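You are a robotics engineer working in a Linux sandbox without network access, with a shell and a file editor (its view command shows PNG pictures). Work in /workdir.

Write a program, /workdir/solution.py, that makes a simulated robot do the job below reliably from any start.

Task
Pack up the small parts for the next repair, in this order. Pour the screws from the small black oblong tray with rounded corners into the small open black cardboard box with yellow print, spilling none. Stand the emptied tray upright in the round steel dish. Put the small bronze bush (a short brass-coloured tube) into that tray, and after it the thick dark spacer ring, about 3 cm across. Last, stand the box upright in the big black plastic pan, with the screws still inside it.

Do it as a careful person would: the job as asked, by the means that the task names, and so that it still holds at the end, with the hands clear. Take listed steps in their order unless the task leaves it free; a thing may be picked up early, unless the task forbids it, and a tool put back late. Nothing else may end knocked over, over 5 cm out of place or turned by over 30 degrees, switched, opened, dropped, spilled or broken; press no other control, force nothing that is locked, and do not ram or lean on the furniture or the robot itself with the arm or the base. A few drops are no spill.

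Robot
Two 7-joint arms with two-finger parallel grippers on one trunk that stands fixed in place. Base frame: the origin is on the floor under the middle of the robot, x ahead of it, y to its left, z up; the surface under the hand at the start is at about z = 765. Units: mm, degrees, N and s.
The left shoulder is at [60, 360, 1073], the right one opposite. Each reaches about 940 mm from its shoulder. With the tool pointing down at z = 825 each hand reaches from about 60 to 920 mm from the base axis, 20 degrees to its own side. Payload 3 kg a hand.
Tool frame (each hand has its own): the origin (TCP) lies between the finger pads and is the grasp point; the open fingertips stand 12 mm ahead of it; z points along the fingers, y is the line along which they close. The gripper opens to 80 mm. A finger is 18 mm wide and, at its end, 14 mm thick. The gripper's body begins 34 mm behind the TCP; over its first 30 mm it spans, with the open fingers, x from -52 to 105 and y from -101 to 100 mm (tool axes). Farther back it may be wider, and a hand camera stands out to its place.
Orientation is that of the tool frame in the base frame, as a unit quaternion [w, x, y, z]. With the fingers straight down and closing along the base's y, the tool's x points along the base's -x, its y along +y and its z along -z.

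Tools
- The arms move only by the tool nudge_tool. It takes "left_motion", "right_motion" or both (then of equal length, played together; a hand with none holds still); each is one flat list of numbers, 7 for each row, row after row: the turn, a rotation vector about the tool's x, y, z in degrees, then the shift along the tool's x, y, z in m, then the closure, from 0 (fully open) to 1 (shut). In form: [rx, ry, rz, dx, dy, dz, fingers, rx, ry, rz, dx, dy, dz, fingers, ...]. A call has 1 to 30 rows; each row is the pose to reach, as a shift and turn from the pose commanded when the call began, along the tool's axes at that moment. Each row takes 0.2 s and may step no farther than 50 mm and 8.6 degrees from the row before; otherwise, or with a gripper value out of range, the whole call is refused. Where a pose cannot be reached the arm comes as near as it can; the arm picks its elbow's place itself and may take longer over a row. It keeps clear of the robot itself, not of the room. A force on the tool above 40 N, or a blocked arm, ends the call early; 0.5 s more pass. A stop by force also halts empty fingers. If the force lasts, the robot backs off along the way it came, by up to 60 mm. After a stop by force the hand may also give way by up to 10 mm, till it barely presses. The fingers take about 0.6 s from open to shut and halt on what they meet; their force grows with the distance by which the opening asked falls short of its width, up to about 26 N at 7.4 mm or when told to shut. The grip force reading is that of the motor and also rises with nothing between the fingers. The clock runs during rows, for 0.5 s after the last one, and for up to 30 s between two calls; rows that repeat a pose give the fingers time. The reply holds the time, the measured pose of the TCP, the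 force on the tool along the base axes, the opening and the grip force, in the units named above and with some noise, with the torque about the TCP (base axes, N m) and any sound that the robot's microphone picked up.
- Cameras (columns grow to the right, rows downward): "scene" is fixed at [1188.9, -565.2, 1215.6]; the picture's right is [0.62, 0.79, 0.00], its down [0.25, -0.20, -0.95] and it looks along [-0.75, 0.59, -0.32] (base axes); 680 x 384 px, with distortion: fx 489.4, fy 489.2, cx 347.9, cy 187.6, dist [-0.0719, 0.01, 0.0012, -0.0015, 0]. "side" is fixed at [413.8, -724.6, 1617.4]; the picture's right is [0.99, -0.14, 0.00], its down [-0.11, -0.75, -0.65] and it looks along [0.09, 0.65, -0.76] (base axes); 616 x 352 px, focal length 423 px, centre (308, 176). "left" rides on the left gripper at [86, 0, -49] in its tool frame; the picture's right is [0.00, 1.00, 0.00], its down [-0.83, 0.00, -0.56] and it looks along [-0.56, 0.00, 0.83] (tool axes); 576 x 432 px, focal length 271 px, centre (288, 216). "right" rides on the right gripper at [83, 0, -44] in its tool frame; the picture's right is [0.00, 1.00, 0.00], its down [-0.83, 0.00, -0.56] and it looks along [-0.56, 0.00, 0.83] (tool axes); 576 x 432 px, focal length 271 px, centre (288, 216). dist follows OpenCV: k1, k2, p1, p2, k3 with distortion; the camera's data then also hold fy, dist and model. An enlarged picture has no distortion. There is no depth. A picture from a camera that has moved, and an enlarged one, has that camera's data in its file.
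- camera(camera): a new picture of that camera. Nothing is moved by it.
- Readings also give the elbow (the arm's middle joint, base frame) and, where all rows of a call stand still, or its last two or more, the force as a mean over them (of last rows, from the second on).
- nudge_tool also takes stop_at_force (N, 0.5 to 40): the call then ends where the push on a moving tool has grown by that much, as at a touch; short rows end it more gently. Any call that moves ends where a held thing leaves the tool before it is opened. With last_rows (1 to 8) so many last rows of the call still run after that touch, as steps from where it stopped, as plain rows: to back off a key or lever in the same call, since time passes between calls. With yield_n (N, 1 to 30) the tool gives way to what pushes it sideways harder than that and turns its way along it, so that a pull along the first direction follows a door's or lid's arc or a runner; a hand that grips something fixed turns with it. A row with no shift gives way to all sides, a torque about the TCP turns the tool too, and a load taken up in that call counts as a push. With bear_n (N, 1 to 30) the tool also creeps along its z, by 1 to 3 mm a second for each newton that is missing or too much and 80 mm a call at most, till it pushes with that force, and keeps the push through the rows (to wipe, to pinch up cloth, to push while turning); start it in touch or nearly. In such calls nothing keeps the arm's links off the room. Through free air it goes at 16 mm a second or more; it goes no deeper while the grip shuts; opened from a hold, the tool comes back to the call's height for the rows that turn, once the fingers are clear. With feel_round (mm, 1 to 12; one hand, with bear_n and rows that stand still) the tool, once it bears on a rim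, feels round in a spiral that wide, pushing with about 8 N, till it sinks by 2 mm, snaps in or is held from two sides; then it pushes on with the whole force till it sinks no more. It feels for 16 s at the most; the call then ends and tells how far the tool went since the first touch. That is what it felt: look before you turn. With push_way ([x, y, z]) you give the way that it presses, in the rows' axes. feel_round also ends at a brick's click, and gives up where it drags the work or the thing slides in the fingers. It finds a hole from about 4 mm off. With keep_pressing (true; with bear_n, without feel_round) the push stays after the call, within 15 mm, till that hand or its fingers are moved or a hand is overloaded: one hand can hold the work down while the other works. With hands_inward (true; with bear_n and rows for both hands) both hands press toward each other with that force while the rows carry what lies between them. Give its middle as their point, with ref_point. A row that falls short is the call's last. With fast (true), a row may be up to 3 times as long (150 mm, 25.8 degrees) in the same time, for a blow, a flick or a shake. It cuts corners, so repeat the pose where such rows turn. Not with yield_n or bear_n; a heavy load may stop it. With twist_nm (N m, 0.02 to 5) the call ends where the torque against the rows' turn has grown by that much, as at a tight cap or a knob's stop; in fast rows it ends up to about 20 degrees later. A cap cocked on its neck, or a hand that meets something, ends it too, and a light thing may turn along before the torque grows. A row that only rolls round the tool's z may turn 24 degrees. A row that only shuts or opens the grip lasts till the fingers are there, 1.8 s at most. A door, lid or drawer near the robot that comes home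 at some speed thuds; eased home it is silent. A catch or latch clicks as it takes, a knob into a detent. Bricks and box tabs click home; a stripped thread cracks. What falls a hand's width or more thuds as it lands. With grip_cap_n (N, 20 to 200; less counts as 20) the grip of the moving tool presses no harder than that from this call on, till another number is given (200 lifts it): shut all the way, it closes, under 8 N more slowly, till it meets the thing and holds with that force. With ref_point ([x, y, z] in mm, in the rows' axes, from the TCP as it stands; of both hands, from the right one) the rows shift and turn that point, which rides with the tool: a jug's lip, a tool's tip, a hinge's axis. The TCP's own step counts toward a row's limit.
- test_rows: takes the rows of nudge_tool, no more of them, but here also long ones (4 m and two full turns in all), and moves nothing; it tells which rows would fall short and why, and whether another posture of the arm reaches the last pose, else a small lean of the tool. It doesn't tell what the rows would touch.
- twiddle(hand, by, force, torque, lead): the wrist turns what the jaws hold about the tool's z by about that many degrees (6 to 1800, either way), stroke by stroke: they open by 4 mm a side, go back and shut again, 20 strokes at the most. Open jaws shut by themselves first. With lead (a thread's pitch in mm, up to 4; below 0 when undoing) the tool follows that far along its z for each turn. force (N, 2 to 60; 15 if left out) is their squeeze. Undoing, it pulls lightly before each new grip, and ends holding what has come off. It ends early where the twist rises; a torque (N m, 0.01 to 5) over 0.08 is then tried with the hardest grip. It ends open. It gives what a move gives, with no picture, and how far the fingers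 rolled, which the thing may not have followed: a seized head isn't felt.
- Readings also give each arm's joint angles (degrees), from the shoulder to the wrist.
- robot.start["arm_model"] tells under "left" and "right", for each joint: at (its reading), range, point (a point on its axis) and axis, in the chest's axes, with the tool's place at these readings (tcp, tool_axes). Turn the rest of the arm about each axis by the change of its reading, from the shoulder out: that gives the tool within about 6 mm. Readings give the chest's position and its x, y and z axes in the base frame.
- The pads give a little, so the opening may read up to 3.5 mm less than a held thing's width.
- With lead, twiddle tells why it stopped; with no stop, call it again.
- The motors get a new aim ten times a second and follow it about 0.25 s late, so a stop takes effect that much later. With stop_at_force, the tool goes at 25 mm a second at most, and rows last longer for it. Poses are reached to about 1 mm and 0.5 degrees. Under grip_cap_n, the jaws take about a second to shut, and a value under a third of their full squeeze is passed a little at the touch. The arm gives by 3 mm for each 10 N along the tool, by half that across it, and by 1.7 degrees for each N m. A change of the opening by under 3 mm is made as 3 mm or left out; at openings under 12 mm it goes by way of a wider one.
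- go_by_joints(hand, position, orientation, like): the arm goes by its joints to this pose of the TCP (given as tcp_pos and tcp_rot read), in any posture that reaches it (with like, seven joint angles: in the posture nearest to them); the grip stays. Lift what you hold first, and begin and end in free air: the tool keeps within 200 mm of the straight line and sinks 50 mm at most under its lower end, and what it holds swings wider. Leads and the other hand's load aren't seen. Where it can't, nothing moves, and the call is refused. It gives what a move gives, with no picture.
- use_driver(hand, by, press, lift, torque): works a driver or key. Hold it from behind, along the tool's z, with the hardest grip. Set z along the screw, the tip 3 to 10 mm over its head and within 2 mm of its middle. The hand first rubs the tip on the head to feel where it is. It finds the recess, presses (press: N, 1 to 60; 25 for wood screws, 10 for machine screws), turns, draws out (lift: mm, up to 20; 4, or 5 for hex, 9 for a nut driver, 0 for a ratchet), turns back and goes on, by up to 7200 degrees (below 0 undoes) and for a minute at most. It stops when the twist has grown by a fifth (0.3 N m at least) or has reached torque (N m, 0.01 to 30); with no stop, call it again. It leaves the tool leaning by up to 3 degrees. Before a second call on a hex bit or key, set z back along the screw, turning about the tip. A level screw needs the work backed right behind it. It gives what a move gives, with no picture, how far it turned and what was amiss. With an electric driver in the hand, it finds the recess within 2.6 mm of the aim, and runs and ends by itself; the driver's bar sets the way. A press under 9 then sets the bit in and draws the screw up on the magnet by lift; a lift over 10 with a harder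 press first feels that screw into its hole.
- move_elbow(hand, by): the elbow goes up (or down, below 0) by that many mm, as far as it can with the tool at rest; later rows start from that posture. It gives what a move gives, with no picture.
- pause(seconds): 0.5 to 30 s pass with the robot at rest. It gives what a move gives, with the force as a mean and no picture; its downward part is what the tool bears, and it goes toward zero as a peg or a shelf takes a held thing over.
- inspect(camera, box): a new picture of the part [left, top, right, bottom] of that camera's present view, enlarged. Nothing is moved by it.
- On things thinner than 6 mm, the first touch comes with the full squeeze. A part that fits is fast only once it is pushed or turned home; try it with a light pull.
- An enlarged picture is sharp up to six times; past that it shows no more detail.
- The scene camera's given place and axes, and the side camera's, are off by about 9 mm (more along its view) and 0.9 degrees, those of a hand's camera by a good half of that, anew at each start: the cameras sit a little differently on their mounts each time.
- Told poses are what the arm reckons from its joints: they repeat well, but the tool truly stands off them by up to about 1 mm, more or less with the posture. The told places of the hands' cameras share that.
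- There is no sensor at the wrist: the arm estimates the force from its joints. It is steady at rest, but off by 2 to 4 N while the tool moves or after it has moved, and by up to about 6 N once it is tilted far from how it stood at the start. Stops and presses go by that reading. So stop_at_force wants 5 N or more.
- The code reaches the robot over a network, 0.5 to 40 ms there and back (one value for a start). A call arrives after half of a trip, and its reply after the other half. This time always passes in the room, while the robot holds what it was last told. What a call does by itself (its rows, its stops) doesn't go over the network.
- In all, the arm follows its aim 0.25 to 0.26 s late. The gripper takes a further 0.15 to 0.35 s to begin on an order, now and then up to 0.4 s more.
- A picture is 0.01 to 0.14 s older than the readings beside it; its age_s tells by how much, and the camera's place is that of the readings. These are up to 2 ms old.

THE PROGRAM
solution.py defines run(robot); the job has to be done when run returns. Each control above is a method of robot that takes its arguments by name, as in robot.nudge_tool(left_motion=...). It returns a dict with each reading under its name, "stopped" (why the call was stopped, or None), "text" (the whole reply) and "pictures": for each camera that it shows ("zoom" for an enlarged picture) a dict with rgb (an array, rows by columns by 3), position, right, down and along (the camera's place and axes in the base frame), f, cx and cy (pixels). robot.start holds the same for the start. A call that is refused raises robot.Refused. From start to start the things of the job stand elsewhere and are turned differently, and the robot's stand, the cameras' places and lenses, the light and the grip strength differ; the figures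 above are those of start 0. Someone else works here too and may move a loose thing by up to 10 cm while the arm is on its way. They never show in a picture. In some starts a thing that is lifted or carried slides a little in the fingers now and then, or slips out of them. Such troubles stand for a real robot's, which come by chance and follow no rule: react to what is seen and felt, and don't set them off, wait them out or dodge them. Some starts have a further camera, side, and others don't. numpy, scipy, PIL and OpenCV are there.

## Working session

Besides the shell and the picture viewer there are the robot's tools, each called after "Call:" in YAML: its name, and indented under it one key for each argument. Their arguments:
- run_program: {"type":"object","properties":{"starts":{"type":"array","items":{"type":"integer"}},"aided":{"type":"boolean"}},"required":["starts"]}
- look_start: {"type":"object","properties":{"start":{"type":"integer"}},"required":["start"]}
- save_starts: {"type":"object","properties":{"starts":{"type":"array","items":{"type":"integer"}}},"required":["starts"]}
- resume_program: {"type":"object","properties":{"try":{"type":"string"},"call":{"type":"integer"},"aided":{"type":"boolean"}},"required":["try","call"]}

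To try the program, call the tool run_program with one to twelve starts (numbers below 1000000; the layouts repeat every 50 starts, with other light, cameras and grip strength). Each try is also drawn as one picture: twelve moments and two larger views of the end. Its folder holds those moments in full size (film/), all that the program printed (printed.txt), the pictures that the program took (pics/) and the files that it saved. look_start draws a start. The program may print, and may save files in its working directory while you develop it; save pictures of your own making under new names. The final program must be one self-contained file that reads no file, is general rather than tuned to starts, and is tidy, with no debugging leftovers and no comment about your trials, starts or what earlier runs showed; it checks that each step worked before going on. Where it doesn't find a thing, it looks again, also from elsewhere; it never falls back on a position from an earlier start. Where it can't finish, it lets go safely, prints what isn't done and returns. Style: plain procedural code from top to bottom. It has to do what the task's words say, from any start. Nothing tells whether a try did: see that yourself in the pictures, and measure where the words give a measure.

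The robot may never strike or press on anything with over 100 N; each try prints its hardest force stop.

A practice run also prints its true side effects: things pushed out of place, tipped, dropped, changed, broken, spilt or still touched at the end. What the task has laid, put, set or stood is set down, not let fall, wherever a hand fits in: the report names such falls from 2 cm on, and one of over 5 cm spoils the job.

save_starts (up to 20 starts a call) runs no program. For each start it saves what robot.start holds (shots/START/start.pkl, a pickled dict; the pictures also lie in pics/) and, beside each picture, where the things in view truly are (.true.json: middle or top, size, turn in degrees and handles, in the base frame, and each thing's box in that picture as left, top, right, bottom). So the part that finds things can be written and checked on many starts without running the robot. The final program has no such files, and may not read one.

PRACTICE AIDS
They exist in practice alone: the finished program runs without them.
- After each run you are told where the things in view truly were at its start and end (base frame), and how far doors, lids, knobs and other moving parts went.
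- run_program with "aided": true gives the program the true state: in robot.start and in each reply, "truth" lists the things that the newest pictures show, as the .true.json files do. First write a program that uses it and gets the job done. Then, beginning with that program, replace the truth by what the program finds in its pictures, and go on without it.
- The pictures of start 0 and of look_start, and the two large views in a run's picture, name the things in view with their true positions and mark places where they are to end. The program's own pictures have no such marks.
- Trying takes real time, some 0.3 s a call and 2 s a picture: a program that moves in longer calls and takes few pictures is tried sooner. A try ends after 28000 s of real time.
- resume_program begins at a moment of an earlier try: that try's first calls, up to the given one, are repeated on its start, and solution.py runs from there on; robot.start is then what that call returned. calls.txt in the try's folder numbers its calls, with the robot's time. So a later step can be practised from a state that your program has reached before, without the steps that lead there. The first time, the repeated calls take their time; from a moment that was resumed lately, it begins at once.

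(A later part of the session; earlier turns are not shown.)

```bash
cd /workdir && cat src/30_see.py src/35_find.py
```

```text
# ---------------------------------------------------------------- pictures

def view_of(picture, side, margin=3):
    """A hand camera's picture with its told pose and a mask of what the hand does not hide."""
    told = frame(picture['position'])
    told[:3, :3] = np.transpose([picture['right'], picture['down'], picture['along']])
    view = {'side': side, 'rgb': picture['rgb'], 'told': told, 'f': picture['f'],
            'centre': np.array([picture['cx'], picture['cy']]) - .5,
            'free': np.ones(picture['rgb'].shape[:2], np.float32)}
    half = float(reading(side, 'opening')) / 2
    for sign in (1, -1):
        finger = [(x, sign * (half + y), z) for x in (9 + margin, -20) for y, z in
                  ((-margin, 12 + margin), (15 + margin, 12 + margin), (-margin, -8), (30 + margin, -18),
                   (5, -34), (45, -34))]
        hide(view, apply(tcp(side), finger))
    return view


def hide(view, points):
    hull = cv2.convexHull(np.clip(project(view, points), -5000, 5000).astype(np.int32))
    cv2.fillConvexPoly(view['free'], hull, 0)


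def camera_pose(view):
    return view['told'] @ world['mount'][view['side']]


def project(view, points):
    seen = apply(inv(camera_pose(view)), points)
    return view['centre'] + view['f'] * seen[..., :2] / np.maximum(seen[..., 2:], 1)


def sample(image, pixels):
    """The image's values at a two-dimensional array of pixels; zero outside the picture."""
    return cv2.remap(image, np.float32(pixels), None, cv2.INTER_LINEAR)


def snap(side, margin=3):
    return view_of(call('camera', camera=side)['pictures'][side], side, margin)


def grid(low, high, cell, z):
    x, y = np.meshgrid(np.arange(low[0], high[0], cell), np.arange(low[1], high[1], cell))
    return np.dstack([x, y, np.full_like(x, z, float)])


def laid_on(view, cells):
    """The picture's log colours at a level grid of points, and where it shows them."""
    pixels = project(view, cells)
    cell = cells[0, 1, 0] - cells[0, 0, 0]
    blur = .4 * cell * view['f'] / abs(view['told'][2, 3] - cells[0, 0, 2])
    smooth = cv2.GaussianBlur(np.float32(view['rgb']), (0, 0), max(blur, .4))
    return np.log(sample(smooth, pixels) + 15), shrink(sample(view['free'], pixels) > .99, 5)


def shrink(mask, size):
    return cv2.erode(np.float32(mask), np.ones((size, size)))


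def edges(image):
    """The strength of the edges in a colour image and the direction across them, doubled."""
    down, right = np.gradient(image, axis=(0, 1))
    tensor = ((right + 1j * down) ** 2).sum(axis=2)
    return np.sqrt(np.abs(tensor)), np.angle(tensor)


# ---------------------------------------------------------------- calibration and the room

def tracks(views):
    """Marks on the bench seen in three views or more, as rays in each camera's axes."""
    cells = grid((200, -500), (1050, 600), 1.4, MAT)
    maps = []
    for view in views:
        image, seen = laid_on(view, cells)
        grey = cv2.GaussianBlur(image.mean(axis=2), (0, 0), .8)
        grey = 128 + 200 * seen * (grey - cv2.GaussianBlur(grey, (0, 0), 8))
        maps.append((np.uint8(np.clip(grey, 0, 255)), np.uint8(shrink(seen, 13))))
    found = [np.zeros((0, len(views), 3))]
    for image, seen in maps:
        marks = cv2.goodFeaturesToTrack(image, 150, .02, 12, mask=seen)
        if marks is None:
            continue
        rays = np.zeros((len(marks), len(views), 3))
        for index, (other, other_seen) in enumerate(maps):
            moved, ok, _ = cv2.calcOpticalFlowPyrLK(image, other, marks, None, winSize=(15, 15), maxLevel=2)
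            ok = ok & sample(other_seen, moved) & (norm(moved - marks, axis=2) < 25)
            for k in np.flatnonzero(ok):
                patches = [cv2.getRectSubPix(source, (15, 15), at[k, 0].tolist())
                           for source, at in ((image, marks), (other, moved))]
                if cv2.matchTemplate(*patches, cv2.TM_CCOEFF_NORMED)[0, 0] > .85:
                    ray = apply(inv(camera_pose(views[index])), cells[0, 0] + np.r_[1.4 * moved[k, 0], 0])
                    rays[k, index] = ray / norm(ray)
        found.append(rays[(rays[..., 2] > 0).sum(axis=1) >= 3])
    return np.concatenate(found)


def calibrate(views):
    """Find how the hand cameras sit on their mounts, so that the rays to each mark meet."""
    def triangulate(shifts):
        world['mount'] = {side: frame(shift[:3], shift[3:]) for side, shift in zip(MIRROR, shifts.reshape(2, 6))}
        poses = np.array([camera_pose(view) for view in views])
        ways, origins = np.einsum('vab,kvb->kva', poses[:, :3, :3], rays), poses[:, :3, 3]
        across = (np.eye(3) - ways[..., None] * ways[..., None, :]) * (rays[..., 2] > 0)[..., None, None]
        marks = np.linalg.solve(across.sum(axis=1), np.einsum('kvab,vb->ka', across, origins)[..., None])[..., 0]
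        offsets = marks[:, None] - origins
        return marks, 400 * np.einsum('kvab,kvb->kva', across, offsets / norm(offsets, axis=2, keepdims=True))

    def residuals(shifts):
        marks, misses = triangulate(shifts)
        return np.r_[misses[rays[..., 2] > 0].ravel(), .4 * (marks[on_mat, 2] - MAT), .5 * shifts / usual]

    rays = tracks(views)
    usual, shifts, on_mat = np.tile([5, 5, 5, .5, .5, .5], 2), np.zeros(12), np.zeros(len(rays), bool)
    for tolerance in (3, 1.2, 1.2, 1.2):
        if len(rays) < 20:
            raise Trouble('there are too few marks on the bench to calibrate the cameras')
        shifts = least_squares(residuals, shifts, loss='soft_l1', f_scale=.3, x_scale=usual, max_nfev=8).x
        marks, misses = triangulate(shifts)
        good = norm(misses, axis=2).max(axis=1) < tolerance
        rays, heights = rays[good], marks[good, 2]
        level = np.abs(heights[:, None] - heights) < 1
        on_mat = level[np.argmax(level.sum(axis=1) * (np.abs(heights - MAT) < 6))]


def map_clutter(views):
    """Note what is not bare table, and the table's colour in each camera."""
    cells = grid(*BENCH, 4, TABLE)
    laid = [laid_on(view, cells) for view in views]
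    busy = sum(seen * (edges(image)[0] > .12) for image, seen in laid) >= .6 * sum(seen for _, seen in laid)
    world['clutter'] = cells[cv2.medianBlur(np.uint8(busy), 3) > 0]
    for side in MIRROR:
        bare = np.concatenate([image[seen * shrink(~busy, 21) > 0]
                               for view, (image, seen) in zip(views, laid) if view['side'] == side])
        world['wood'][side] = np.median(bare[bare[:, 0] <= np.percentile(bare[:, 0], 60)], axis=0)
    return busy


def map_tall_things(views, busy):
    """Note the tops of tall things, by the height at which neighbouring views agree."""
    def pattern(view):
        image, seen = laid_on(view, cells)
        grey = image.mean(axis=2)
        grey -= cv2.GaussianBlur(grey, (0, 0), 3)
        return grey * seen / np.sqrt(cv2.blur(grey * grey, (7, 7)) + .005), seen

    pairs = [pair for pair in zip(views, views[1:]) if apart(pair[0]['told'], pair[1]['told']) < 80]
    levels, agreement = np.arange(MAT, MAT + 160, 10), []
    for level in levels:
        cells = grid(*BENCH, 4, level)
        total, count = sum(np.multiply(pattern(one), pattern(other)) for one, other in pairs)
        agreement.append(cv2.blur(total, (9, 9)) / np.maximum(cv2.blur(count, (9, 9)), 1))
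    agreement = np.array(agreement)
    sure = agreement.max(axis=0) > np.maximum(.2, agreement[:2].max(axis=0) + .1)
    top = cv2.medianBlur(np.float32(np.where(sure, levels[agreement.argmax(axis=0)], MAT)), 5)
    tall = cv2.morphologyEx(np.uint8((top > MAT + 50) & busy), cv2.MORPH_CLOSE, np.ones((3, 3)))
    tall = cv2.morphologyEx(tall, cv2.MORPH_OPEN, cv2.getStructuringElement(cv2.MORPH_ELLIPSE, (13, 13)))
    cells[..., 2] = cv2.dilate(top * tall, cv2.getStructuringElement(cv2.MORPH_ELLIPSE, (9, 9))) + 5
    world['relief'] = cells[::3, ::3][cells[::3, ::3, 2] > MAT]


# ---------------------------------------------------------------- finding things

def rim_of(name, count=50):
    """Points on the edges of a thing's rim and their normals, in the thing's own frame."""
    length, width, corner, height, breadth = RIMS[name]
    points, normals = outline(length, width, corner, 1.8 * (length + width) / count)
    if breadth:
        points, normals = np.r_[points, points - breadth * normals], np.r_[normals, normals]
    return points + height * UP, normals


def peaks(score, cells, radius, count):
    found = []
    for _ in range(count):
        row, column = np.unravel_index(score.argmax(), score.shape)
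        found.append((float(score[row, column]), row, column))
        score = np.where(norm(cells - cells[row, column], axis=2) < radius, -1, score)
    return found


def search_rim(name, views, low, high, foot):
    """The level poses between low and high at which the views' edges best follow the thing's rim."""
    length, width, _, height, _ = RIMS[name]
    cell = float(np.clip(width / 30, 1.2, 3))
    border = int(np.hypot(length, width) / 2 / cell) + 2
    cells = grid(np.subtract(low, border * cell), np.add(high, border * cell), cell, foot + height)
    total, count = np.zeros((12, *cells.shape[:2]), np.float32), np.float32(0)
    for view in views:
        image, seen = laid_on(view, cells)
        if seen.any():
            strength, across = edges(cv2.GaussianBlur(image, (0, 0), .7))
            strength, count = seen * strength / (strength + .1), count + seen
            for way in range(12):
                total[way] += strength * (np.cos(across / 2 - np.float32(way * np.pi / 12)) ** 8 - .25)
    total /= count + .3
    shown = np.float32(np.broadcast_to(count > 0, cells.shape[:2]))
    points, normals = rim_of(name)
    cells = cells[border:-border, border:-border] - height * UP
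    rows, columns = cells.shape[:2]
    best, best_yaw = np.full((rows, columns), -1, np.float32), np.zeros((rows, columns))
    for yaw in range(0, 180, 4) if length > width else [0]:
        ways = np.rint((np.degrees(np.arctan2(normals[:, 1], normals[:, 0])) + yaw) / 15).astype(int) % 12
        offsets = np.rint(points @ rot(yaw * UP).T / cell).astype(int) + border
        score = sum(total[way, y:y + rows, x:x + columns] for way, (x, y, _) in zip(ways, offsets))
        score /= .3 * len(points) + .7 * sum(shown[y:y + rows, x:x + columns] for x, y, _ in offsets)
        best_yaw[score > best], best = yaw, np.maximum(best, score)
    return [(score, upright(cells[row, column], best_yaw[row, column]))
            for score, row, column in peaks(best, cells, width / 3, 6)]


def search_brass(views, low, high, foot):
    """The places between low and high with a brass-coloured spot of the bush's size."""
    cells = grid(np.subtract(low, 25), np.add(high, 25), 1, foot + 9)
    radius = norm(grid((-24, -24), (25, 25), 1, 0), axis=2)
    core, surround = np.clip(1 - (radius / 13) ** 4, 0, 1), (radius > 16) & (radius < 24)
    total = count = np.zeros(cells.shape[:2], np.float32)
    for view in views:
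        image, seen = laid_on(view, cells)
        image -= world['wood'][view['side']]
        brass = np.clip((image @ np.float32([.3, .7, -1]) - .08) / .2, 0, 1)
        brass *= np.clip((image @ np.float32([1, -1, 0]) + .25) / .1, 0, 1)
        total, count = total + seen * brass, count + seen
    score = cv2.filter2D(total / (count + .2), -1, core / core.sum() - 2 * surround / surround.sum())
    cells = cells[25:-25, 25:-25] - 9 * UP
    return [(score / 2, frame(cells[row, column])) for score, row, column in peaks(score[25:-25, 25:-25], cells, 15, 6)]


def fit_rim(name, views, pose, spread, pivot=None):
    """Shift and turn the pose about the pivot, within the spread, till the rim lies on edges."""
    points, normals = rim_of(name, 70)
    pivot = raised(pose, RIMS[name][3]) if pivot is None else pivot
    points, tangents = (apply(inv(pivot) @ pose, line) for line in (points, points + np.cross(UP, normals)))
    spread, random = np.array(spread, float), np.random.default_rng(0)
    mean, sigma, score = np.zeros(6), spread, 0
    for blur in (1.6, .9, .5):
        maps = []
        for view in views:
            pixels = max(.7, blur * view['f'] / apart(camera_pose(view), pivot))
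            strength, across = edges(np.log(cv2.GaussianBlur(np.float32(view['rgb']), (0, 0), pixels) + 15))
            crest = strength / (cv2.dilate(strength, np.ones((2 * int(2 * pixels) + 1,) * 2)) + 1e-6)
            strength = crest * strength / (strength + .07 / pixels)
            maps.append(np.dstack([strength, np.cos(across), np.sin(across), view['free']]))
        for _ in range(5):
            tries = mean + sigma * random.standard_normal((300, 6))
            tries[0] = mean
            moved = points @ Rotation.from_rotvec(tries[:, 3:], degrees=True).as_matrix().transpose(0, 2, 1)
            moved, here = apply(pivot, moved + tries[:, None, :3]), pivot @ frame(mean[:3], mean[3:])
            total, count = np.zeros(len(tries)), .1 * len(points)
            for view, edge_map in zip(views, maps):
                along = (project(view, apply(here, tangents)) - project(view, moved[0])) @ [1, 1j]
                strength, cos, sin, free = np.moveaxis(sample(edge_map, project(view, moved)), 2, 0)
                match = (1 - cos * np.cos(2 * np.angle(along)) - sin * np.sin(2 * np.angle(along))) / 2
                total, count = total + (free * strength * (match ** 4 - .25)).sum(axis=1), count + free[0].sum()
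            scores = total / count - .004 * ((tries / (spread + 1e-6)) ** 2).sum(axis=1)
            elite = tries[np.argsort(-scores)[:20]]
            mean, sigma, score = elite.mean(axis=0), 1.2 * elite.std(axis=0) + .03 * spread, scores.max()
    return score, pivot @ frame(mean[:3], mean[3:]) @ inv(pivot) @ pose


def visible(name, views, pose):
    """The part of the thing's rim that the views show."""
    rim = apply(pose, rim_of(name)[0])[None]
    return np.any([sample(view['free'], project(view, rim)) > .99 for view in views], axis=0).mean()


def tones(name, views, pose):
    """How light the inside and the rim are against the surroundings, and how warm and green the rim is."""
    length, width, corner, height, breadth = RIMS[name]
    points, normals = outline(length, width, corner, (length + width) / 28)
    zones = np.array([points / 2, points - normals * (breadth / 2 or 5), points + normals * (6 + length / 20)])
    found = []
    for view in views:
        pixels = project(view, apply(pose, zones + height * UP))
        seen = sample(view['free'], pixels) > .99
        if seen.mean(axis=1).min() > .2:
            colours = np.log(sample(view['rgb'], pixels) + 15.0) - world['wood'][view['side']]
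            inside, rim = (np.median(colours[zone, seen[zone]], axis=0) for zone in (0, 1))
            outside = np.percentile(colours[2, seen[2]].mean(axis=1), 75)
            found.append([inside.mean() - outside, rim.mean() - outside, rim @ (1, 0, -1), rim @ (-.5, 1, -.5)])
    return np.median(found, axis=0) if found else np.full(4, np.nan)

def covers(name, pose, margin=0):
    """Whether the pose lies within the outline of the named thing."""
    offset = np.abs((inv(world['things'][name]) @ pose)[:2, 3])
    return bool(np.all(offset < np.array(RIMS[name][:2]) / 2 + margin))


def looks_like(name, views, pose):
    """Whether the tones suit the thing; inside a container only the hues tell."""
    found, (least, most) = tones(name, views, pose), TONES[name]
    inside = any(covers(other, pose) for other in FLOORS if other != name and other in world['things'])
    return not ((found < least) | (found > most))[2 * inside:].any()


def recognise(name, views, low, high, feet, guess=None):
    """The thing's pose between low and high, standing at one of the heights feet; None if in doubt.

    One view fixes only the place and the turn; several give the height and the tilt too.
    A thing that is not where it is guessed to be has to show more clearly.
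    """
    oblong, loose = RIMS[name][0] > RIMS[name][1], len(views) > 1 and len(feet) > 1
    found = sorted((entry for foot in feet for entry in search_rim(name, views, low, high, foot)),
                   key=lambda entry: -entry[0])
    starts = list(islice(((score, pose) for score, pose in found if score > .14 and looks_like(name, views, pose)), 3))
    best, result = 0, None
    for rough, start in starts + [(0, guess)] * (guess is not None):
        score, pose = fit_rim(name, views, start, (2, 2, 4 * loose, 5 * loose, 5 * loose, 2 * oblong))
        score, shown = max(score, (score + rough) / 2), visible(name, views, pose)
        if guess is not None and apart(pose, guess) < 8:
            sure = score > .2
        elif looks_like(name, views, pose):
            sure = score > (.26 if oblong else .2) + 1.5 * max(0, .55 - shown)
        else:
            continue
        if score * np.sqrt(shown) > best:
            best, result = score * np.sqrt(shown), pose if sure else None
    return result


def at_home(name):
    """Whether the thing, as last seen, stands in the container that it is to end in."""
    things, home = world['things'], HOMES.get(name)
    if name not in things or home not in things or (world['held'] and world['held']['name'] == name):
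        return False
    within = inv(things[home]) @ things[name]
    return bool(np.all(np.abs(within[:2, 3]) < LEEWAY[home]) and abs(within[2, 3] - FLOORS[home]) < 7
                and tilt_of(within) < 8)


def remember(name, pose):
    """Keep the thing's pose, turned as much like its last one as its shape allows; its load goes along."""
    things = world['things']
    if name in things:
        turn = wrap(yaw_of(things[name]) - yaw_of(pose))
        pose = pose @ frame(turn=UP * (turn if RIMS[name][0] == RIMS[name][1] else 180 * round(turn / 180)))
        for load in [load for load, home in HOMES.items() if home == name and at_home(load)]:
            remember(load, pose @ inv(things[name]) @ things[load])
    things[name] = pose
    return pose


def camera_at(place, heading, lean):
    """The tool's pose that puts its camera at the place."""
    return upright(place, heading) @ downward(lean) @ frame(-CAMERA_ON_TOOL)


def look_over_bench(shift=0):
    views = []
    for side in free_hands():
        make_way(side)
        for x, y, height, heading, lean in LOOKOUTS:
            place = (x + shift, (y - shift) * MIRROR[side], TABLE + height - shift)
            try:
                fly(side, camera_at(place, heading * MIRROR[side], lean))
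            except Trouble:
                continue
            views.append(snap(side, 9))
    return views


def look_round(spot):
    """Up to three views of the spot from different directions."""
    views = []
    for side in sorted(free_hands(), key=lambda side: abs(norm((spot - shoulder(side))[:2]) - 550)):
        x, y, _ = spot - shoulder(side)
        for swing, lean in ((0, -15), (75, -12), (-75, -12), (40, 0), (-40, 0), (0, 15), (35, 20), (-35, 20)):
            heading = np.degrees(np.arctan2(y, x)) + swing
            sight = (upright(spot, heading) @ downward(lean + 34))[:3, 2]
            pose = camera_at(spot - 290 * sight, heading, lean)
            pose = at_height(pose, max(pose[2, 3], FLYING))
            if len(views) < 3 and posture(side, pose) is not None:
                try:
                    make_way(side)
                    fly(side, pose)
                except Trouble:
                    continue
                views.append(snap(side))
    return views


def survey():
    """Calibrate the hand cameras, map the bench and find the six things."""
    views = look_over_bench()
    calibrate(views)
    map_tall_things(views, map_clutter(views))
    for name in RIMS:
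        pose = recognise(name, views, *BENCH, [MAT if name == 'tray' else TABLE])
        if pose is not None:
            remember(name, pose)
    for name in RIMS:
        if name not in world['things']:
            find(name)
    world['first'] = dict(world['things'])


def find(name, spot=None):
    """Look for a thing afresh: round the spot where it was last, then over the whole bench."""
    feet = [TABLE, TABLE + 8, TABLE + 16, TABLE + 28, TABLE + 42, TABLE + 54]
    pose = None
    if spot is not None:
        spot = np.r_[spot[:2], TABLE + 15]
        views, low, high = look_round(spot), spot[:2] - 130, spot[:2] + 130
        pose = recognise(name, views, low, high, feet)
        if pose is None and name in ('bush', 'ring') and 'tray' in world['things']:
            pose = seen_in_tray(name, views)
        if pose is None and name == 'bush':
            pose = fallen_bush(views, low, high, feet[:3])
    if pose is None:
        views = look_over_bench(35)
        pose = recognise(name, views, *BENCH, [MAT if name == 'tray' else TABLE])
        if pose is None and name == 'bush':
            pose = fallen_bush(views, *BENCH, [TABLE])
    if pose is None:
        raise Trouble(f'the {name} is nowhere to be seen')
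    if tilt_of(pose) < 4:
        pose = upright((*pose[:2, 3], max(pose[2, 3], TABLE)), yaw_of(pose))
    return remember(name, pose)


def fallen_bush(views, low, high, feet):
    """The bush by its colour alone, however it lies."""
    found = [(score, pose) for foot in feet for score, pose in search_brass(views, low, high, foot)
             if score > .15 and not ('box' in world['things'] and covers('box', pose, 12))]
    return max(found, key=lambda entry: entry[0], default=(0, None))[1]


def seen_in_tray(name, views):
    """The pose of the bush or the ring on the tray's floor, or None."""
    tray = world['things']['tray']
    low, high, floor = tray[:2, 3] - 42, tray[:2, 3] + 42, [tray[2, 3] + FLOORS['tray']]
    pose = recognise(name, views, low, high, floor)
    if pose is None and name == 'bush':
        pose = fallen_bush(views, low, high, floor)
    return pose if pose is not None and covers('tray', pose, -8) else None


def look(side):
    """A view from the hand as it stands, which also shows how the tray sits in its fingers."""
    view, held = snap(side), world['held']
    if held and held['side'] == side:
        name, pose = held['name'], tcp(side) @ inv(held['grasp'])
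        if name == 'tray':
            for spread in ((9, .7, 7, 1, 15, 1), (2.5, .7, 2.5, 1, 6, 1)):
                score, pose = fit_rim(name, [view], pose, spread, tcp(side))
            held['awry'] = score < .18
            if held['awry']:
                raise Trouble('the tray is not in the fingers as it should be')
            held['grasp'] = inv(pose) @ tcp(side)
        length, width, corner, height, _ = RIMS[name]
        rim, normals = outline(length + 5, width + 5, corner, 8)
        hide(view, apply(pose, np.r_[rim + height * UP, rim + 8 * normals * (name == 'box') - 8 * UP * (name != 'tray')]))
    return view


def locate(name, view):
    """Bring the thing's pose up to date from a view; tell how far it was off, or None if it is not seen."""
    before = world['things'][name]
    if at_home(name):
        locate(HOMES[name], view)
    guess = world['things'][name]
    low, high = guess[:2, 3] - 125, guess[:2, 3] + 125
    if at_home(name) and HOMES[name] == 'tray':
        pose = seen_in_tray(name, [view])
    else:
        pose = recognise(name, [view], low, high, [guess[2, 3]], guess)
        if pose is None and name == 'bush':
            pose = fallen_bush([view], low, high, [guess[2, 3]])
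    if pose is None:
        return None
    corners = rim_of(name)[0]
    return norm(apply(remember(name, pose), corners) - apply(before, corners), axis=1).mean()


def miss(name, spot=None):
    """Note that the thing has to be looked for, round the spot or where it was last."""
    world['lost'][name] = world['things'][name][:3, 3] if spot is None else spot


def screws_left(view):
    """Whether something sharp-cornered lies toward the far end of the held tray."""
    tray = tcp(world['held']['side']) @ inv(world['held']['grasp'])
    grey = np.log(cv2.GaussianBlur(np.float32(view['rgb']).mean(axis=2), (0, 0), 1) + 25)
    cells = grid((-15, -15), (38, 16), 1, 6)
    floor = norm(np.maximum(np.abs(cells[..., :2]) - (28, 5), 0), axis=2) < 10
    return sample(cv2.cornerMinEigenVal(grey, 7), project(view, apply(tray, cells)))[floor].max() > .02
```

```bash
cd /workdir && cat src/40_job.py src/dbg.py
```

```text
# ---------------------------------------------------------------- picking and putting

def grasps(name):
    """The ways to take a thing: a cost, the thing's pose turned to suit and the tool's pose on it."""
    thing, others = world['things'][name], rims(name)
    if name == 'tray':
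        turns, tools = (0, 180), [frame((-34, 21.5 * wall, 28), 180 * UP) @ downward(-37) for wall in (1, -1)]
    else:
        turns, height = ((0, 180), 38) if name == 'box' else (range(0, 360, 20), 16.5)
        tools = [frame(height * UP) @ downward(-lean) for lean in (25, 12, 0)]
    half = GRIPS[name][0] / 2
    fingers = [(0, sign * (half + out), z) for sign in (1, -1) for out, z in ((7, 3), (15, -20))]
    for turn in turns:
        pose = thing @ frame(turn=turn * UP)
        for rank, grasp in enumerate(tools):
            tight = max(0, 22 - gaps(apply(pose @ grasp, fingers), others).min())
            yield 8 * rank + 4 * tight, pose, grasp


def hover(pose):
    return raised(pose, 62)


def plan_carry(side, angles, goals, *handled):
    """The cost of the cheapest way to a goal, that way and the goal: a cost, the poses from there on and a label."""
    start, best = linkage(side, angles)[2], (np.inf, None, None)
    for goal in goals:
        extra, poses, _ = goal
        for way in routes(start, poses[0], CARRYING) if extra < best[0] else ():
            cost, there = rehearse(side, angles, way, *handled)
            if extra + cost < best[0]:
                cost += extra + rehearse(side, there, poses[1:], *handled)[0]
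                best = min(best, (cost, way, goal), key=lambda entry: entry[0])
    return best


def plan_onward(goals_for):
    """The cheapest way on with the held thing that the robot confirms, and its goal's label; None if there is none."""
    held = world['held']
    while True:
        _, way, goal = plan_carry(held['side'], reading(held['side'], 'joint angles'), goals_for(held), held['name'])
        if way is None:
            return None
        if in_reach(held['side'], way + goal[1][1:]):
            return way, goal[2]
        shun(held['side'], way[-1], 100)


def plan_pick(name, goals_for=None):
    """The cheapest hand and grasp, counting the way on to the goals that goals_for gives for them."""
    options = []
    for extra, pose, grasp in grasps(name):
        for side in MIRROR:
            angles = posture(side, at_height(pose @ grasp, FLYING))
            if angles is not None:
                cost, angles = rehearse(side, angles, [pose @ grasp, hover(pose @ grasp)], name)
                options.append({'cost': cost + extra, 'side': side, 'pose': pose, 'grasp': grasp, 'angles': angles})
    best = {'cost': np.inf}
    for option in sorted(options, key=lambda option: option['cost']):
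        if option['cost'] < best['cost']:
            if goals_for:
                option['cost'] += plan_carry(option['side'], option['angles'], goals_for(option), name)[0]
            best = min(best, option, key=lambda option: option['cost'])
    return best


def pick(name, plan):
    if plan['cost'] == np.inf:
        miss(name)
        raise Trouble(f'there is no way to take the {name}')
    side, grasp, (opening, width) = plan['side'], plan['grasp'], GRIPS[name]
    world['things'][name] = plan['pose']
    make_way(side)
    set_fingers(side, opening)
    for _ in range(4):
        fly(side, hover(world['things'][name] @ grasp))
        off = confirm(side, name)
        if off > 25:
            raise Trouble(f'the {name} has been moved')
        if off < 6:
            break
    goal = world['things'][name] @ grasp
    move(side, [hover(goal), raised(goal, 36)], 15)
    if (locate(name, look(side)) or 0) > 6:
        raise Trouble(f'the {name} has been moved')
    goal = world['things'][name] @ grasp
    move(side, [raised(goal, 32)])
    if feel(side, goal) > 2.5 or abs(set_fingers(side, 0) - width) > 1.5 + width / 8:
        set_fingers(side, opening)
        shun(side, goal, 15)
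        miss(name)
        raise Trouble(f'the fingers did not close on the {name}')
    world['held'] = {'side': side, 'name': name, 'grasp': grasp, 'awry': False}
    move(side, [raised(goal, 12)], 6)
    move(side, [hover(goal)], 15)


def carry(target, goals_for):
    """Carry the held thing over the target, wherever that is by then; give the chosen goal's label."""
    side, settled = world['held']['side'], target is None
    for _ in range(5):
        plan = plan_onward(goals_for)
        if plan is None:
            raise Trouble(f"there is no way to carry the {world['held']['name']} on")
        way, label = plan
        move(side, way, 25, 6)
        check_load()
        off = 0 if settled else locate(target, look(side))
        if off is None:
            settled = look_past_load(target) < 6
        elif off < 10:
            return label
    raise Trouble(f'the {target} does not stay in place')


def look_past_load(target):
    """Step aside with the held thing till the target shows; tell how far that was off."""
    side, name = world['held']['side'], world['held']['name']
    start, outward = tcp(side), np.copysign(1, inv(world['held']['grasp'])[1, 3])
    for back, aside, height in ((0, 80, 50), (110, 0, 120), (60, 130, 120), (60, -130, 120)):
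        pose = frame(rot(yaw_of(start) * UP) @ (back, aside * outward, height)) @ start
        if rehearse(side, reading(side, 'joint angles'), [pose], name)[0] < np.inf:
            try_move(side, [pose], 25)
            check_load()
            off = locate(target, look(side))
            if off is not None:
                return off
    miss(target)
    raise Trouble(f'the {target} is not where it was')


def placing(target, places):
    """Goals for standing a thing at one of the places, each a cost and a pose in the target's frame."""
    def goals_for(hold):
        base = world['things'][target] if target else np.eye(4)
        over = {'tray': 48, 'dish': 55, 'pan': 85, None: 40}[target]
        return [(cost, [raised(base @ place @ hold['grasp'], over), base @ place @ hold['grasp']], place)
                for cost, place in places]
    return goals_for


def put(target, places):
    """Stand the held thing at one of the places and let go; give the hand's view of it."""
    held = world['held']
    side, name = held['side'], held['name']
    place = carry(target, placing(target, places))
    pose = world['things'][target] @ place if target else place
    goal = pose @ held['grasp']
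    move(side, [at_height(goal, tcp(side)[2, 3]), raised(goal, 28)], 15)
    short = feel(side, raised(goal, -8)) - 8
    check_load()
    if not -6.5 < short < (25 if name == 'box' else 12):
        shun(side, goal, 15)
        raise Trouble(f'the {name} did not come to stand where it should')
    set_fingers(side, float(reading(side, 'opening')) + {'tray': 10, 'box': 14}.get(name, 6))
    world['held'] = None
    remember(name, pose)
    move(side, [raised(tcp(side), 26)], 8)
    move(side, [raised(tcp(side), 45)], 20)
    confirm(side, name)
    return side


def confirm(side, name):
    """Check in a picture that the thing is still near where it is thought to be; tell how far it is off."""
    off = locate(name, look(side))
    if off is None:
        miss(name)
        raise Trouble(f'the {name} is not where it should be')
    return off


def free_places(name, near):
    """Poses on the bare table with room for the thing and the fingers, those nearest to a point first."""
    clutter = world['clutter'][norm(world['clutter'] - world['first'][name][:3, 3], axis=1) > 80]
    spots = grid((240, -400), (600, 450), 20, TABLE).reshape(-1, 3)
    half, others = np.maximum(np.array(RIMS[name][:2]) / 2, 28), rims(name)
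    for spot in sorted(spots, key=lambda spot: norm(spot - near)):
        close = clutter[norm(clutter - spot, axis=1) < 100]
        for yaw in range(0, 180, 20) if not any(covers(other, frame(spot)) for other in FLOORS) else ():
            pose = upright(spot, yaw)
            if all((np.abs(apply(inv(pose), points)[:, :2]) > half + margin).any(axis=1).all()
                   for points, margin in ((close, 17), (others, (25, 45)))):
                yield pose


def handy_places(name):
    """Free places that both hands reach."""
    poses = islice(free_places(name, (410, 0, TABLE)), 0, 120, 7)
    return [(0, pose @ frame(turn=turn * UP)) for pose in poses for turn in (0, 180)]


def set_down():
    put(None, handy_places(world['held']['name']))


def bring_home(name, places):
    """Stand the thing in its container, by way of a stop on the table where no one grasp will do."""
    goals_for = placing(HOMES[name], places)
    if world['held'] and (world['held']['name'] != name or not plan_onward(goals_for)):
        set_down()
    if not world['held']:
        plan = plan_pick(name, goals_for)
        if plan['cost'] == np.inf:
            pick(name, plan_pick(name, placing(None, handy_places(name))))
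            set_down()
            plan = plan_pick(name, goals_for)
        pick(name, plan)
    return put(HOMES[name], places)


# ---------------------------------------------------------------- pouring

def pouring(box, turn, grasp, angles):
    """The tool's poses that tip the tray by these angles, its far lip over the middle of the box."""
    poses = []
    for angle in angles:
        height = RIMS['box'][3] + 14 + np.interp(angle, (0, 30, 90), (35, 25, 0))
        lip = upright(box[:3, 3] + height * UP, yaw_of(box) + turn) @ frame((-6, 0, 0), (0, angle, 0))
        poses.append(lip @ frame((-45, 0, -22)) @ grasp)
    return poses


def pour_goals(hold, box=None):
    """Goals for pouring across the box, or nearly so."""
    box = world['things']['box'] if box is None else box
    return [(abs(skew) / 2, pouring(box, across + skew, hold['grasp'], np.linspace(0, TIPPED, 7)), across + skew)
            for skew in (0, -12, 12, -24, 24) for across in (90, 270)]


def box_places(hold, limit):
    """Free places of the box, near where it is, at which the pour would cost less than the limit."""
    side, places = hold['side'], []
    for box in free_places('box', world['things']['box'][:3, 3]):
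        x, y, _ = box[:3, 3] - shoulder(side)
        for goal in pour_goals(hold, box)[:2]:
            swing = wrap(yaw_of(box) + goal[2] - np.degrees(np.arctan2(y, x))) * MIRROR[side]
            if 470 < np.hypot(x, y) < 640 and 55 < swing < 150:
                places.append((hold['cost'] + plan_carry(side, hold['angles'], [goal], 'tray', 'box')[0], box))
        if sum(cost < limit for cost, _ in places) >= 12 or len(places) >= (60 if limit < np.inf else 300):
            break
    places.sort(key=lambda entry: entry[0])
    return [(cost, box @ frame(turn=turn * UP)) for cost, box in places[:4] if cost < limit for turn in (0, 180)]


def take_tray():
    """Take up the tray for the pour; where the box stands badly for it, stand the box elsewhere first."""
    plan, bare = plan_pick('tray', pour_goals), plan_pick('tray')
    if bare['cost'] + 55 < plan['cost']:
        places = box_places(bare, plan['cost'] - 30)
        shift = plan_pick('box', placing(None, places))
        if shift['cost'] < np.inf:
            pick('box', shift)
            put(None, places)
            plan = plan_pick('tray', pour_goals)
    pick('tray', plan)


def tip(turn, angle, pace):
    """Tip the held tray over the box from where it is to that angle; False if it does not get there."""
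    side, grasp = world['held']['side'], world['held']['grasp']
    angles = np.linspace(tilt_of(tcp(side) @ inv(grasp)), angle, 7)[1:]
    there = try_move(side, pouring(world['things']['box'], turn, grasp, angles), 15, pace)
    check_load()
    return there


def pour():
    if world['held'] and (world['held']['name'] != 'tray' or not plan_onward(pour_goals)):
        set_down()
    if not world['held']:
        take_tray()
    side, turn = world['held']['side'], carry('box', pour_goals)
    start = tcp(side)
    for most in (TIPPED, TIPPED + 12):
        tip(turn, 22, 3)
        off = locate('box', look(side))
        if off is None or off > 15:
            shun(side, start, 15)
            raise Trouble('the box is no longer under the tray')
        if tip(turn, 95, 3.5):
            tip(turn, most, 1.5)
        tip(turn, 35, 7)
        if not screws_left(look(side)):
            world['poured'] = True
            return
    shun(side, start)
    raise Trouble('there are screws left in the tray')


# ---------------------------------------------------------------- the other steps

def stand_tray():
    bring_home('tray', [(0, upright(FLOORS['dish'] * UP, turn)) for turn in range(0, 360, 20)])


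def put_bush():
    bring_home('bush', [(0, upright((15 * end, 0, FLOORS['tray']), turn)) for end in (1, -1) for turn in (90, 270)])


def along_tray(name):
    return (inv(world['things']['tray']) @ world['things'][name])[0, 3]


def shove_bush():
    """With shut fingers, slide the bush to the tray's end so that the ring has room."""
    tray, best = world['things']['tray'], (np.inf, None, None)
    for side, turn, lean in product(MIRROR, (90, 270), (25, 12)):
        tool = upright(19.5 * UP, turn) @ downward(-lean)
        angles = posture(side, at_height(tray @ tool, FLYING))
        if angles is not None:
            cost = rehearse(side, angles, [tray @ tool], 'bush', 'tray')[0] + apart(tcp(side), tray) / 50 - lean / 3
            best = min(best, (cost, side, tool), key=lambda entry: entry[0])
    _, side, tool = best
    if side is None:
        raise Trouble('there is no way to reach into the tray')
    make_way(side)
    set_fingers(side, 0)
    fly(side, raised(tray @ tool, 72))
    confirm(side, 'bush')
    tray, along = world['things']['tray'], along_tray('bush')
    end = np.copysign(1, along)
    start, finish = (tray @ frame((x * end, 0, 0)) @ tool for x in (max(abs(along) - 32, -25), 12.5))
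    move(side, [raised(start, 50), raised(start, 26)], 15)
    if feel(side, start) < 2.5:
        feel(side, finish)
    move(side, [frame(tray[:3, :3] @ (-5 * end, 0, 0)) @ tcp(side)], 5)
    move(side, [raised(tcp(side), 72)], 12)
    confirm(side, 'bush')


def put_ring():
    if abs(along_tray('bush')) < 31:
        if world['held']:
            set_down()
        shove_bush()
    x = -np.copysign(9.5, along_tray('bush'))
    confirm(bring_home('ring', [(0, upright((x, 0, FLOORS['tray']), turn)) for turn in (90, 270)]), 'bush')


def stand_box():
    bring_home('box', [(abs(skew) / 3 + abs(x) / 2, upright((x, 0, FLOORS['pan']), turn + skew))
                       for x, skew in ((0, 0), (0, -15), (0, 15), (-22, 0), (22, 0)) for turn in (0, 180)])


def recover():
    """After a trouble: get clear of the things and look for whatever has gone astray."""
    if world['held'] and not holding():
        miss(world['held']['name'], tcp(world['held']['side'])[:3, 3])
        world['held'] = None
    for side in MIRROR:
        if tcp(side)[2, 3] < CARRYING - 5:
            try_move(side, [at_height(tcp(side), CARRYING)], 15)
    for name, spot in list(world['lost'].items()):
        find(name, spot)
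        del world['lost'][name]
    if world['held'] and world['held']['awry']:
        set_down()


def let_go():
    """Stand the held thing on a free place; failing that, lower it till it touches and open the fingers."""
    side, name = world['held']['side'], world['held']['name']
    try:
        set_down()
    except Trouble:
        if holding():
            feel(side, at_height(tcp(side), TABLE + 15))
            set_fingers(side, GRIPS[name][0])
            try_move(side, [raised(tcp(side), 70)], 10)


def not_done():
    """The steps that are still to do, in their order."""
    steps = [('find the things', survey, 'first' in world),
             ('pour the screws into the box', pour, world['poured']),
             ('stand the tray in the dish', stand_tray, at_home('tray')),
             ('put the bush into the tray', put_bush, at_home('bush')),
             ('put the ring into the tray', put_ring, at_home('ring')),
             ('stand the box in the pan', stand_box, at_home('box'))]
    return [(task, step) for task, step, done in steps if not done]


def run(robot):
    world.update(robot=robot, readings=robot.start, things={}, lost={}, wood={}, held=None, poured=False,
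                 closure={side: 0.0 for side in MIRROR}, failed={side: [] for side in MIRROR},
                 mount={side: np.eye(4) for side in MIRROR})
    troubled = False
    for _ in range(22):
        try:
            if troubled:
                recover()
            troubled = False
            if not not_done():
                break
            not_done()[0][1]()
        except Trouble as trouble:
            print(f'Trouble: {trouble}.')
            troubled = True
    try:
        if holding():
            let_go()
        world['held'] = None
        make_way()
    except Trouble as trouble:
        print(f'The hands are not clear: {trouble}.')
    left = [task for task, _ in not_done()] + [f'find the {name} again' for name in world['lost']]
    print('Not done: ' + '; '.join(left) + '.' if left else 'The job is done.')


import time, pickle, traceback
NAMES={'tray':'screw tray','box':'box of wood screws','dish':'steel parts dish','pan':'drain pan','ring':'spacer ring','bush':'bronze bush'}
TR={}; LOG=[]; VIEWS=[]; ERR=[]; SCREWS=[]
_call=call
def call(control,**a):
    p0={s:tcp(s)[:3,3] for s in MIRROR}; held=world['held'] and world['held']['name']
    r=_call(control,**a)
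    if r.get('stopped') and 'as was asked' not in r['stopped']: print(' STOP',str(r['stopped'])[:70],r['clock'],held)
    for line in r['text'].split('\n'):
        if 'out of reach' in line or 'would fall short' in line: print(' REACH',line[:210],r.get('clock'))
    if 'clock' in r: LOG.append((control,r['clock'],tcp('left'),tcp('right'),r['left_opening'],r['right_opening'],r.get('truth'),held,{s:(r[s+'_joint angles'],r[s+'_force']) for s in MIRROR}))
    for t in r.get('truth',[]):
        for k,n in NAMES.items():
            if t['name']==n:
                if k in TR and not(held==k or held in('tray',) and k in('bush','ring')) and norm(np.array(t['centre'])-TR[k]['centre'])>20 and k!='bush':
                    c=np.array(TR[k]['centre'])
                    print(' MOVED',k,(t['centre']-c).astype(int),t['yaw']-TR[k]['yaw'],r.get('clock'),control,min((round(norm(tcp(s)[:3,3]-c)),round(norm(p0[s]-c))) for s in MIRROR))
                TR[k]=t
    return r
def true(k):
    t=TR[k]; return upright([*t['centre'][:2],t['centre'][2]-t['size'][2]/2],t['yaw'])
_snap=snap
def snap(side,margin=3):
    v=_snap(side,margin); v['note']=dict(things=dict(world['things']),held=world['held'] and dict(world['held']),tcp=tcp(side),truth=dict(TR),clock=world['readings']['clock'],by=[f.name for f in traceback.extract_stack()[-5:-1]],screws=[t for t in world['readings'].get('truth',[]) if t['name']=='screw'])
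    VIEWS.append(v); return v
_remember=remember
def remember(k,p):
    p=_remember(k,p); by=traceback.extract_stack()[-2].name
    if k in TR and by not in('put','remember','_remember') and traceback.extract_stack()[-3].name!='remember':
        e=(p-true(k))[:3,3]; ERR.append((k,by,e))
        if norm(e)>(4.5 if k in('box','pan') else 3): print(' err',k,by,e.round(1),'tilt',round(tilt_of(p)),TR[k]['tilt'])
    return p
_locate0=locate
def locate(k,view):
    view['note'].setdefault('asks',[]).append(k); off=_locate0(k,view)
    if off is None: print(' none',k,len(VIEWS)-1)
    return off
_pick=pick
def pick(k,plan):
    print(k,plan.get('side'),round(min(plan['cost'],999)),end=' ; ',flush=True); _pick(k,plan)
_recover=recover
def recover():
    h=world['held'] and world['held']['name']
    if h in TR and not holding(): print(' dropped',h,TR[h]['centre'],TR[h]['tilt'],'tcp',tcp(world['held']['side'])[:3,3].round())
    _recover()
_run=run
def run(robot):
    try: _run(robot)
    finally:
        if len(TR)==6:
            rel=lambda a,b:(*apply(inv(true(b)),TR[a]['centre']).round().astype(int).tolist(),TR[a]['tilt'])
            print('END',rel('tray','dish'),rel('bush','tray'),rel('ring','tray'),rel('box','pan'))
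        for v in VIEWS: v['free']=np.packbits(v['free']>.5,axis=1); v['rgb']=cv2.imencode('.png',v['rgb'])[1]
        pickle.dump(dict(log=LOG,views=VIEWS,err=ERR,world={k:v for k,v in world.items() if k not in('robot','readings')}),open('log.pkl','wb'))
```

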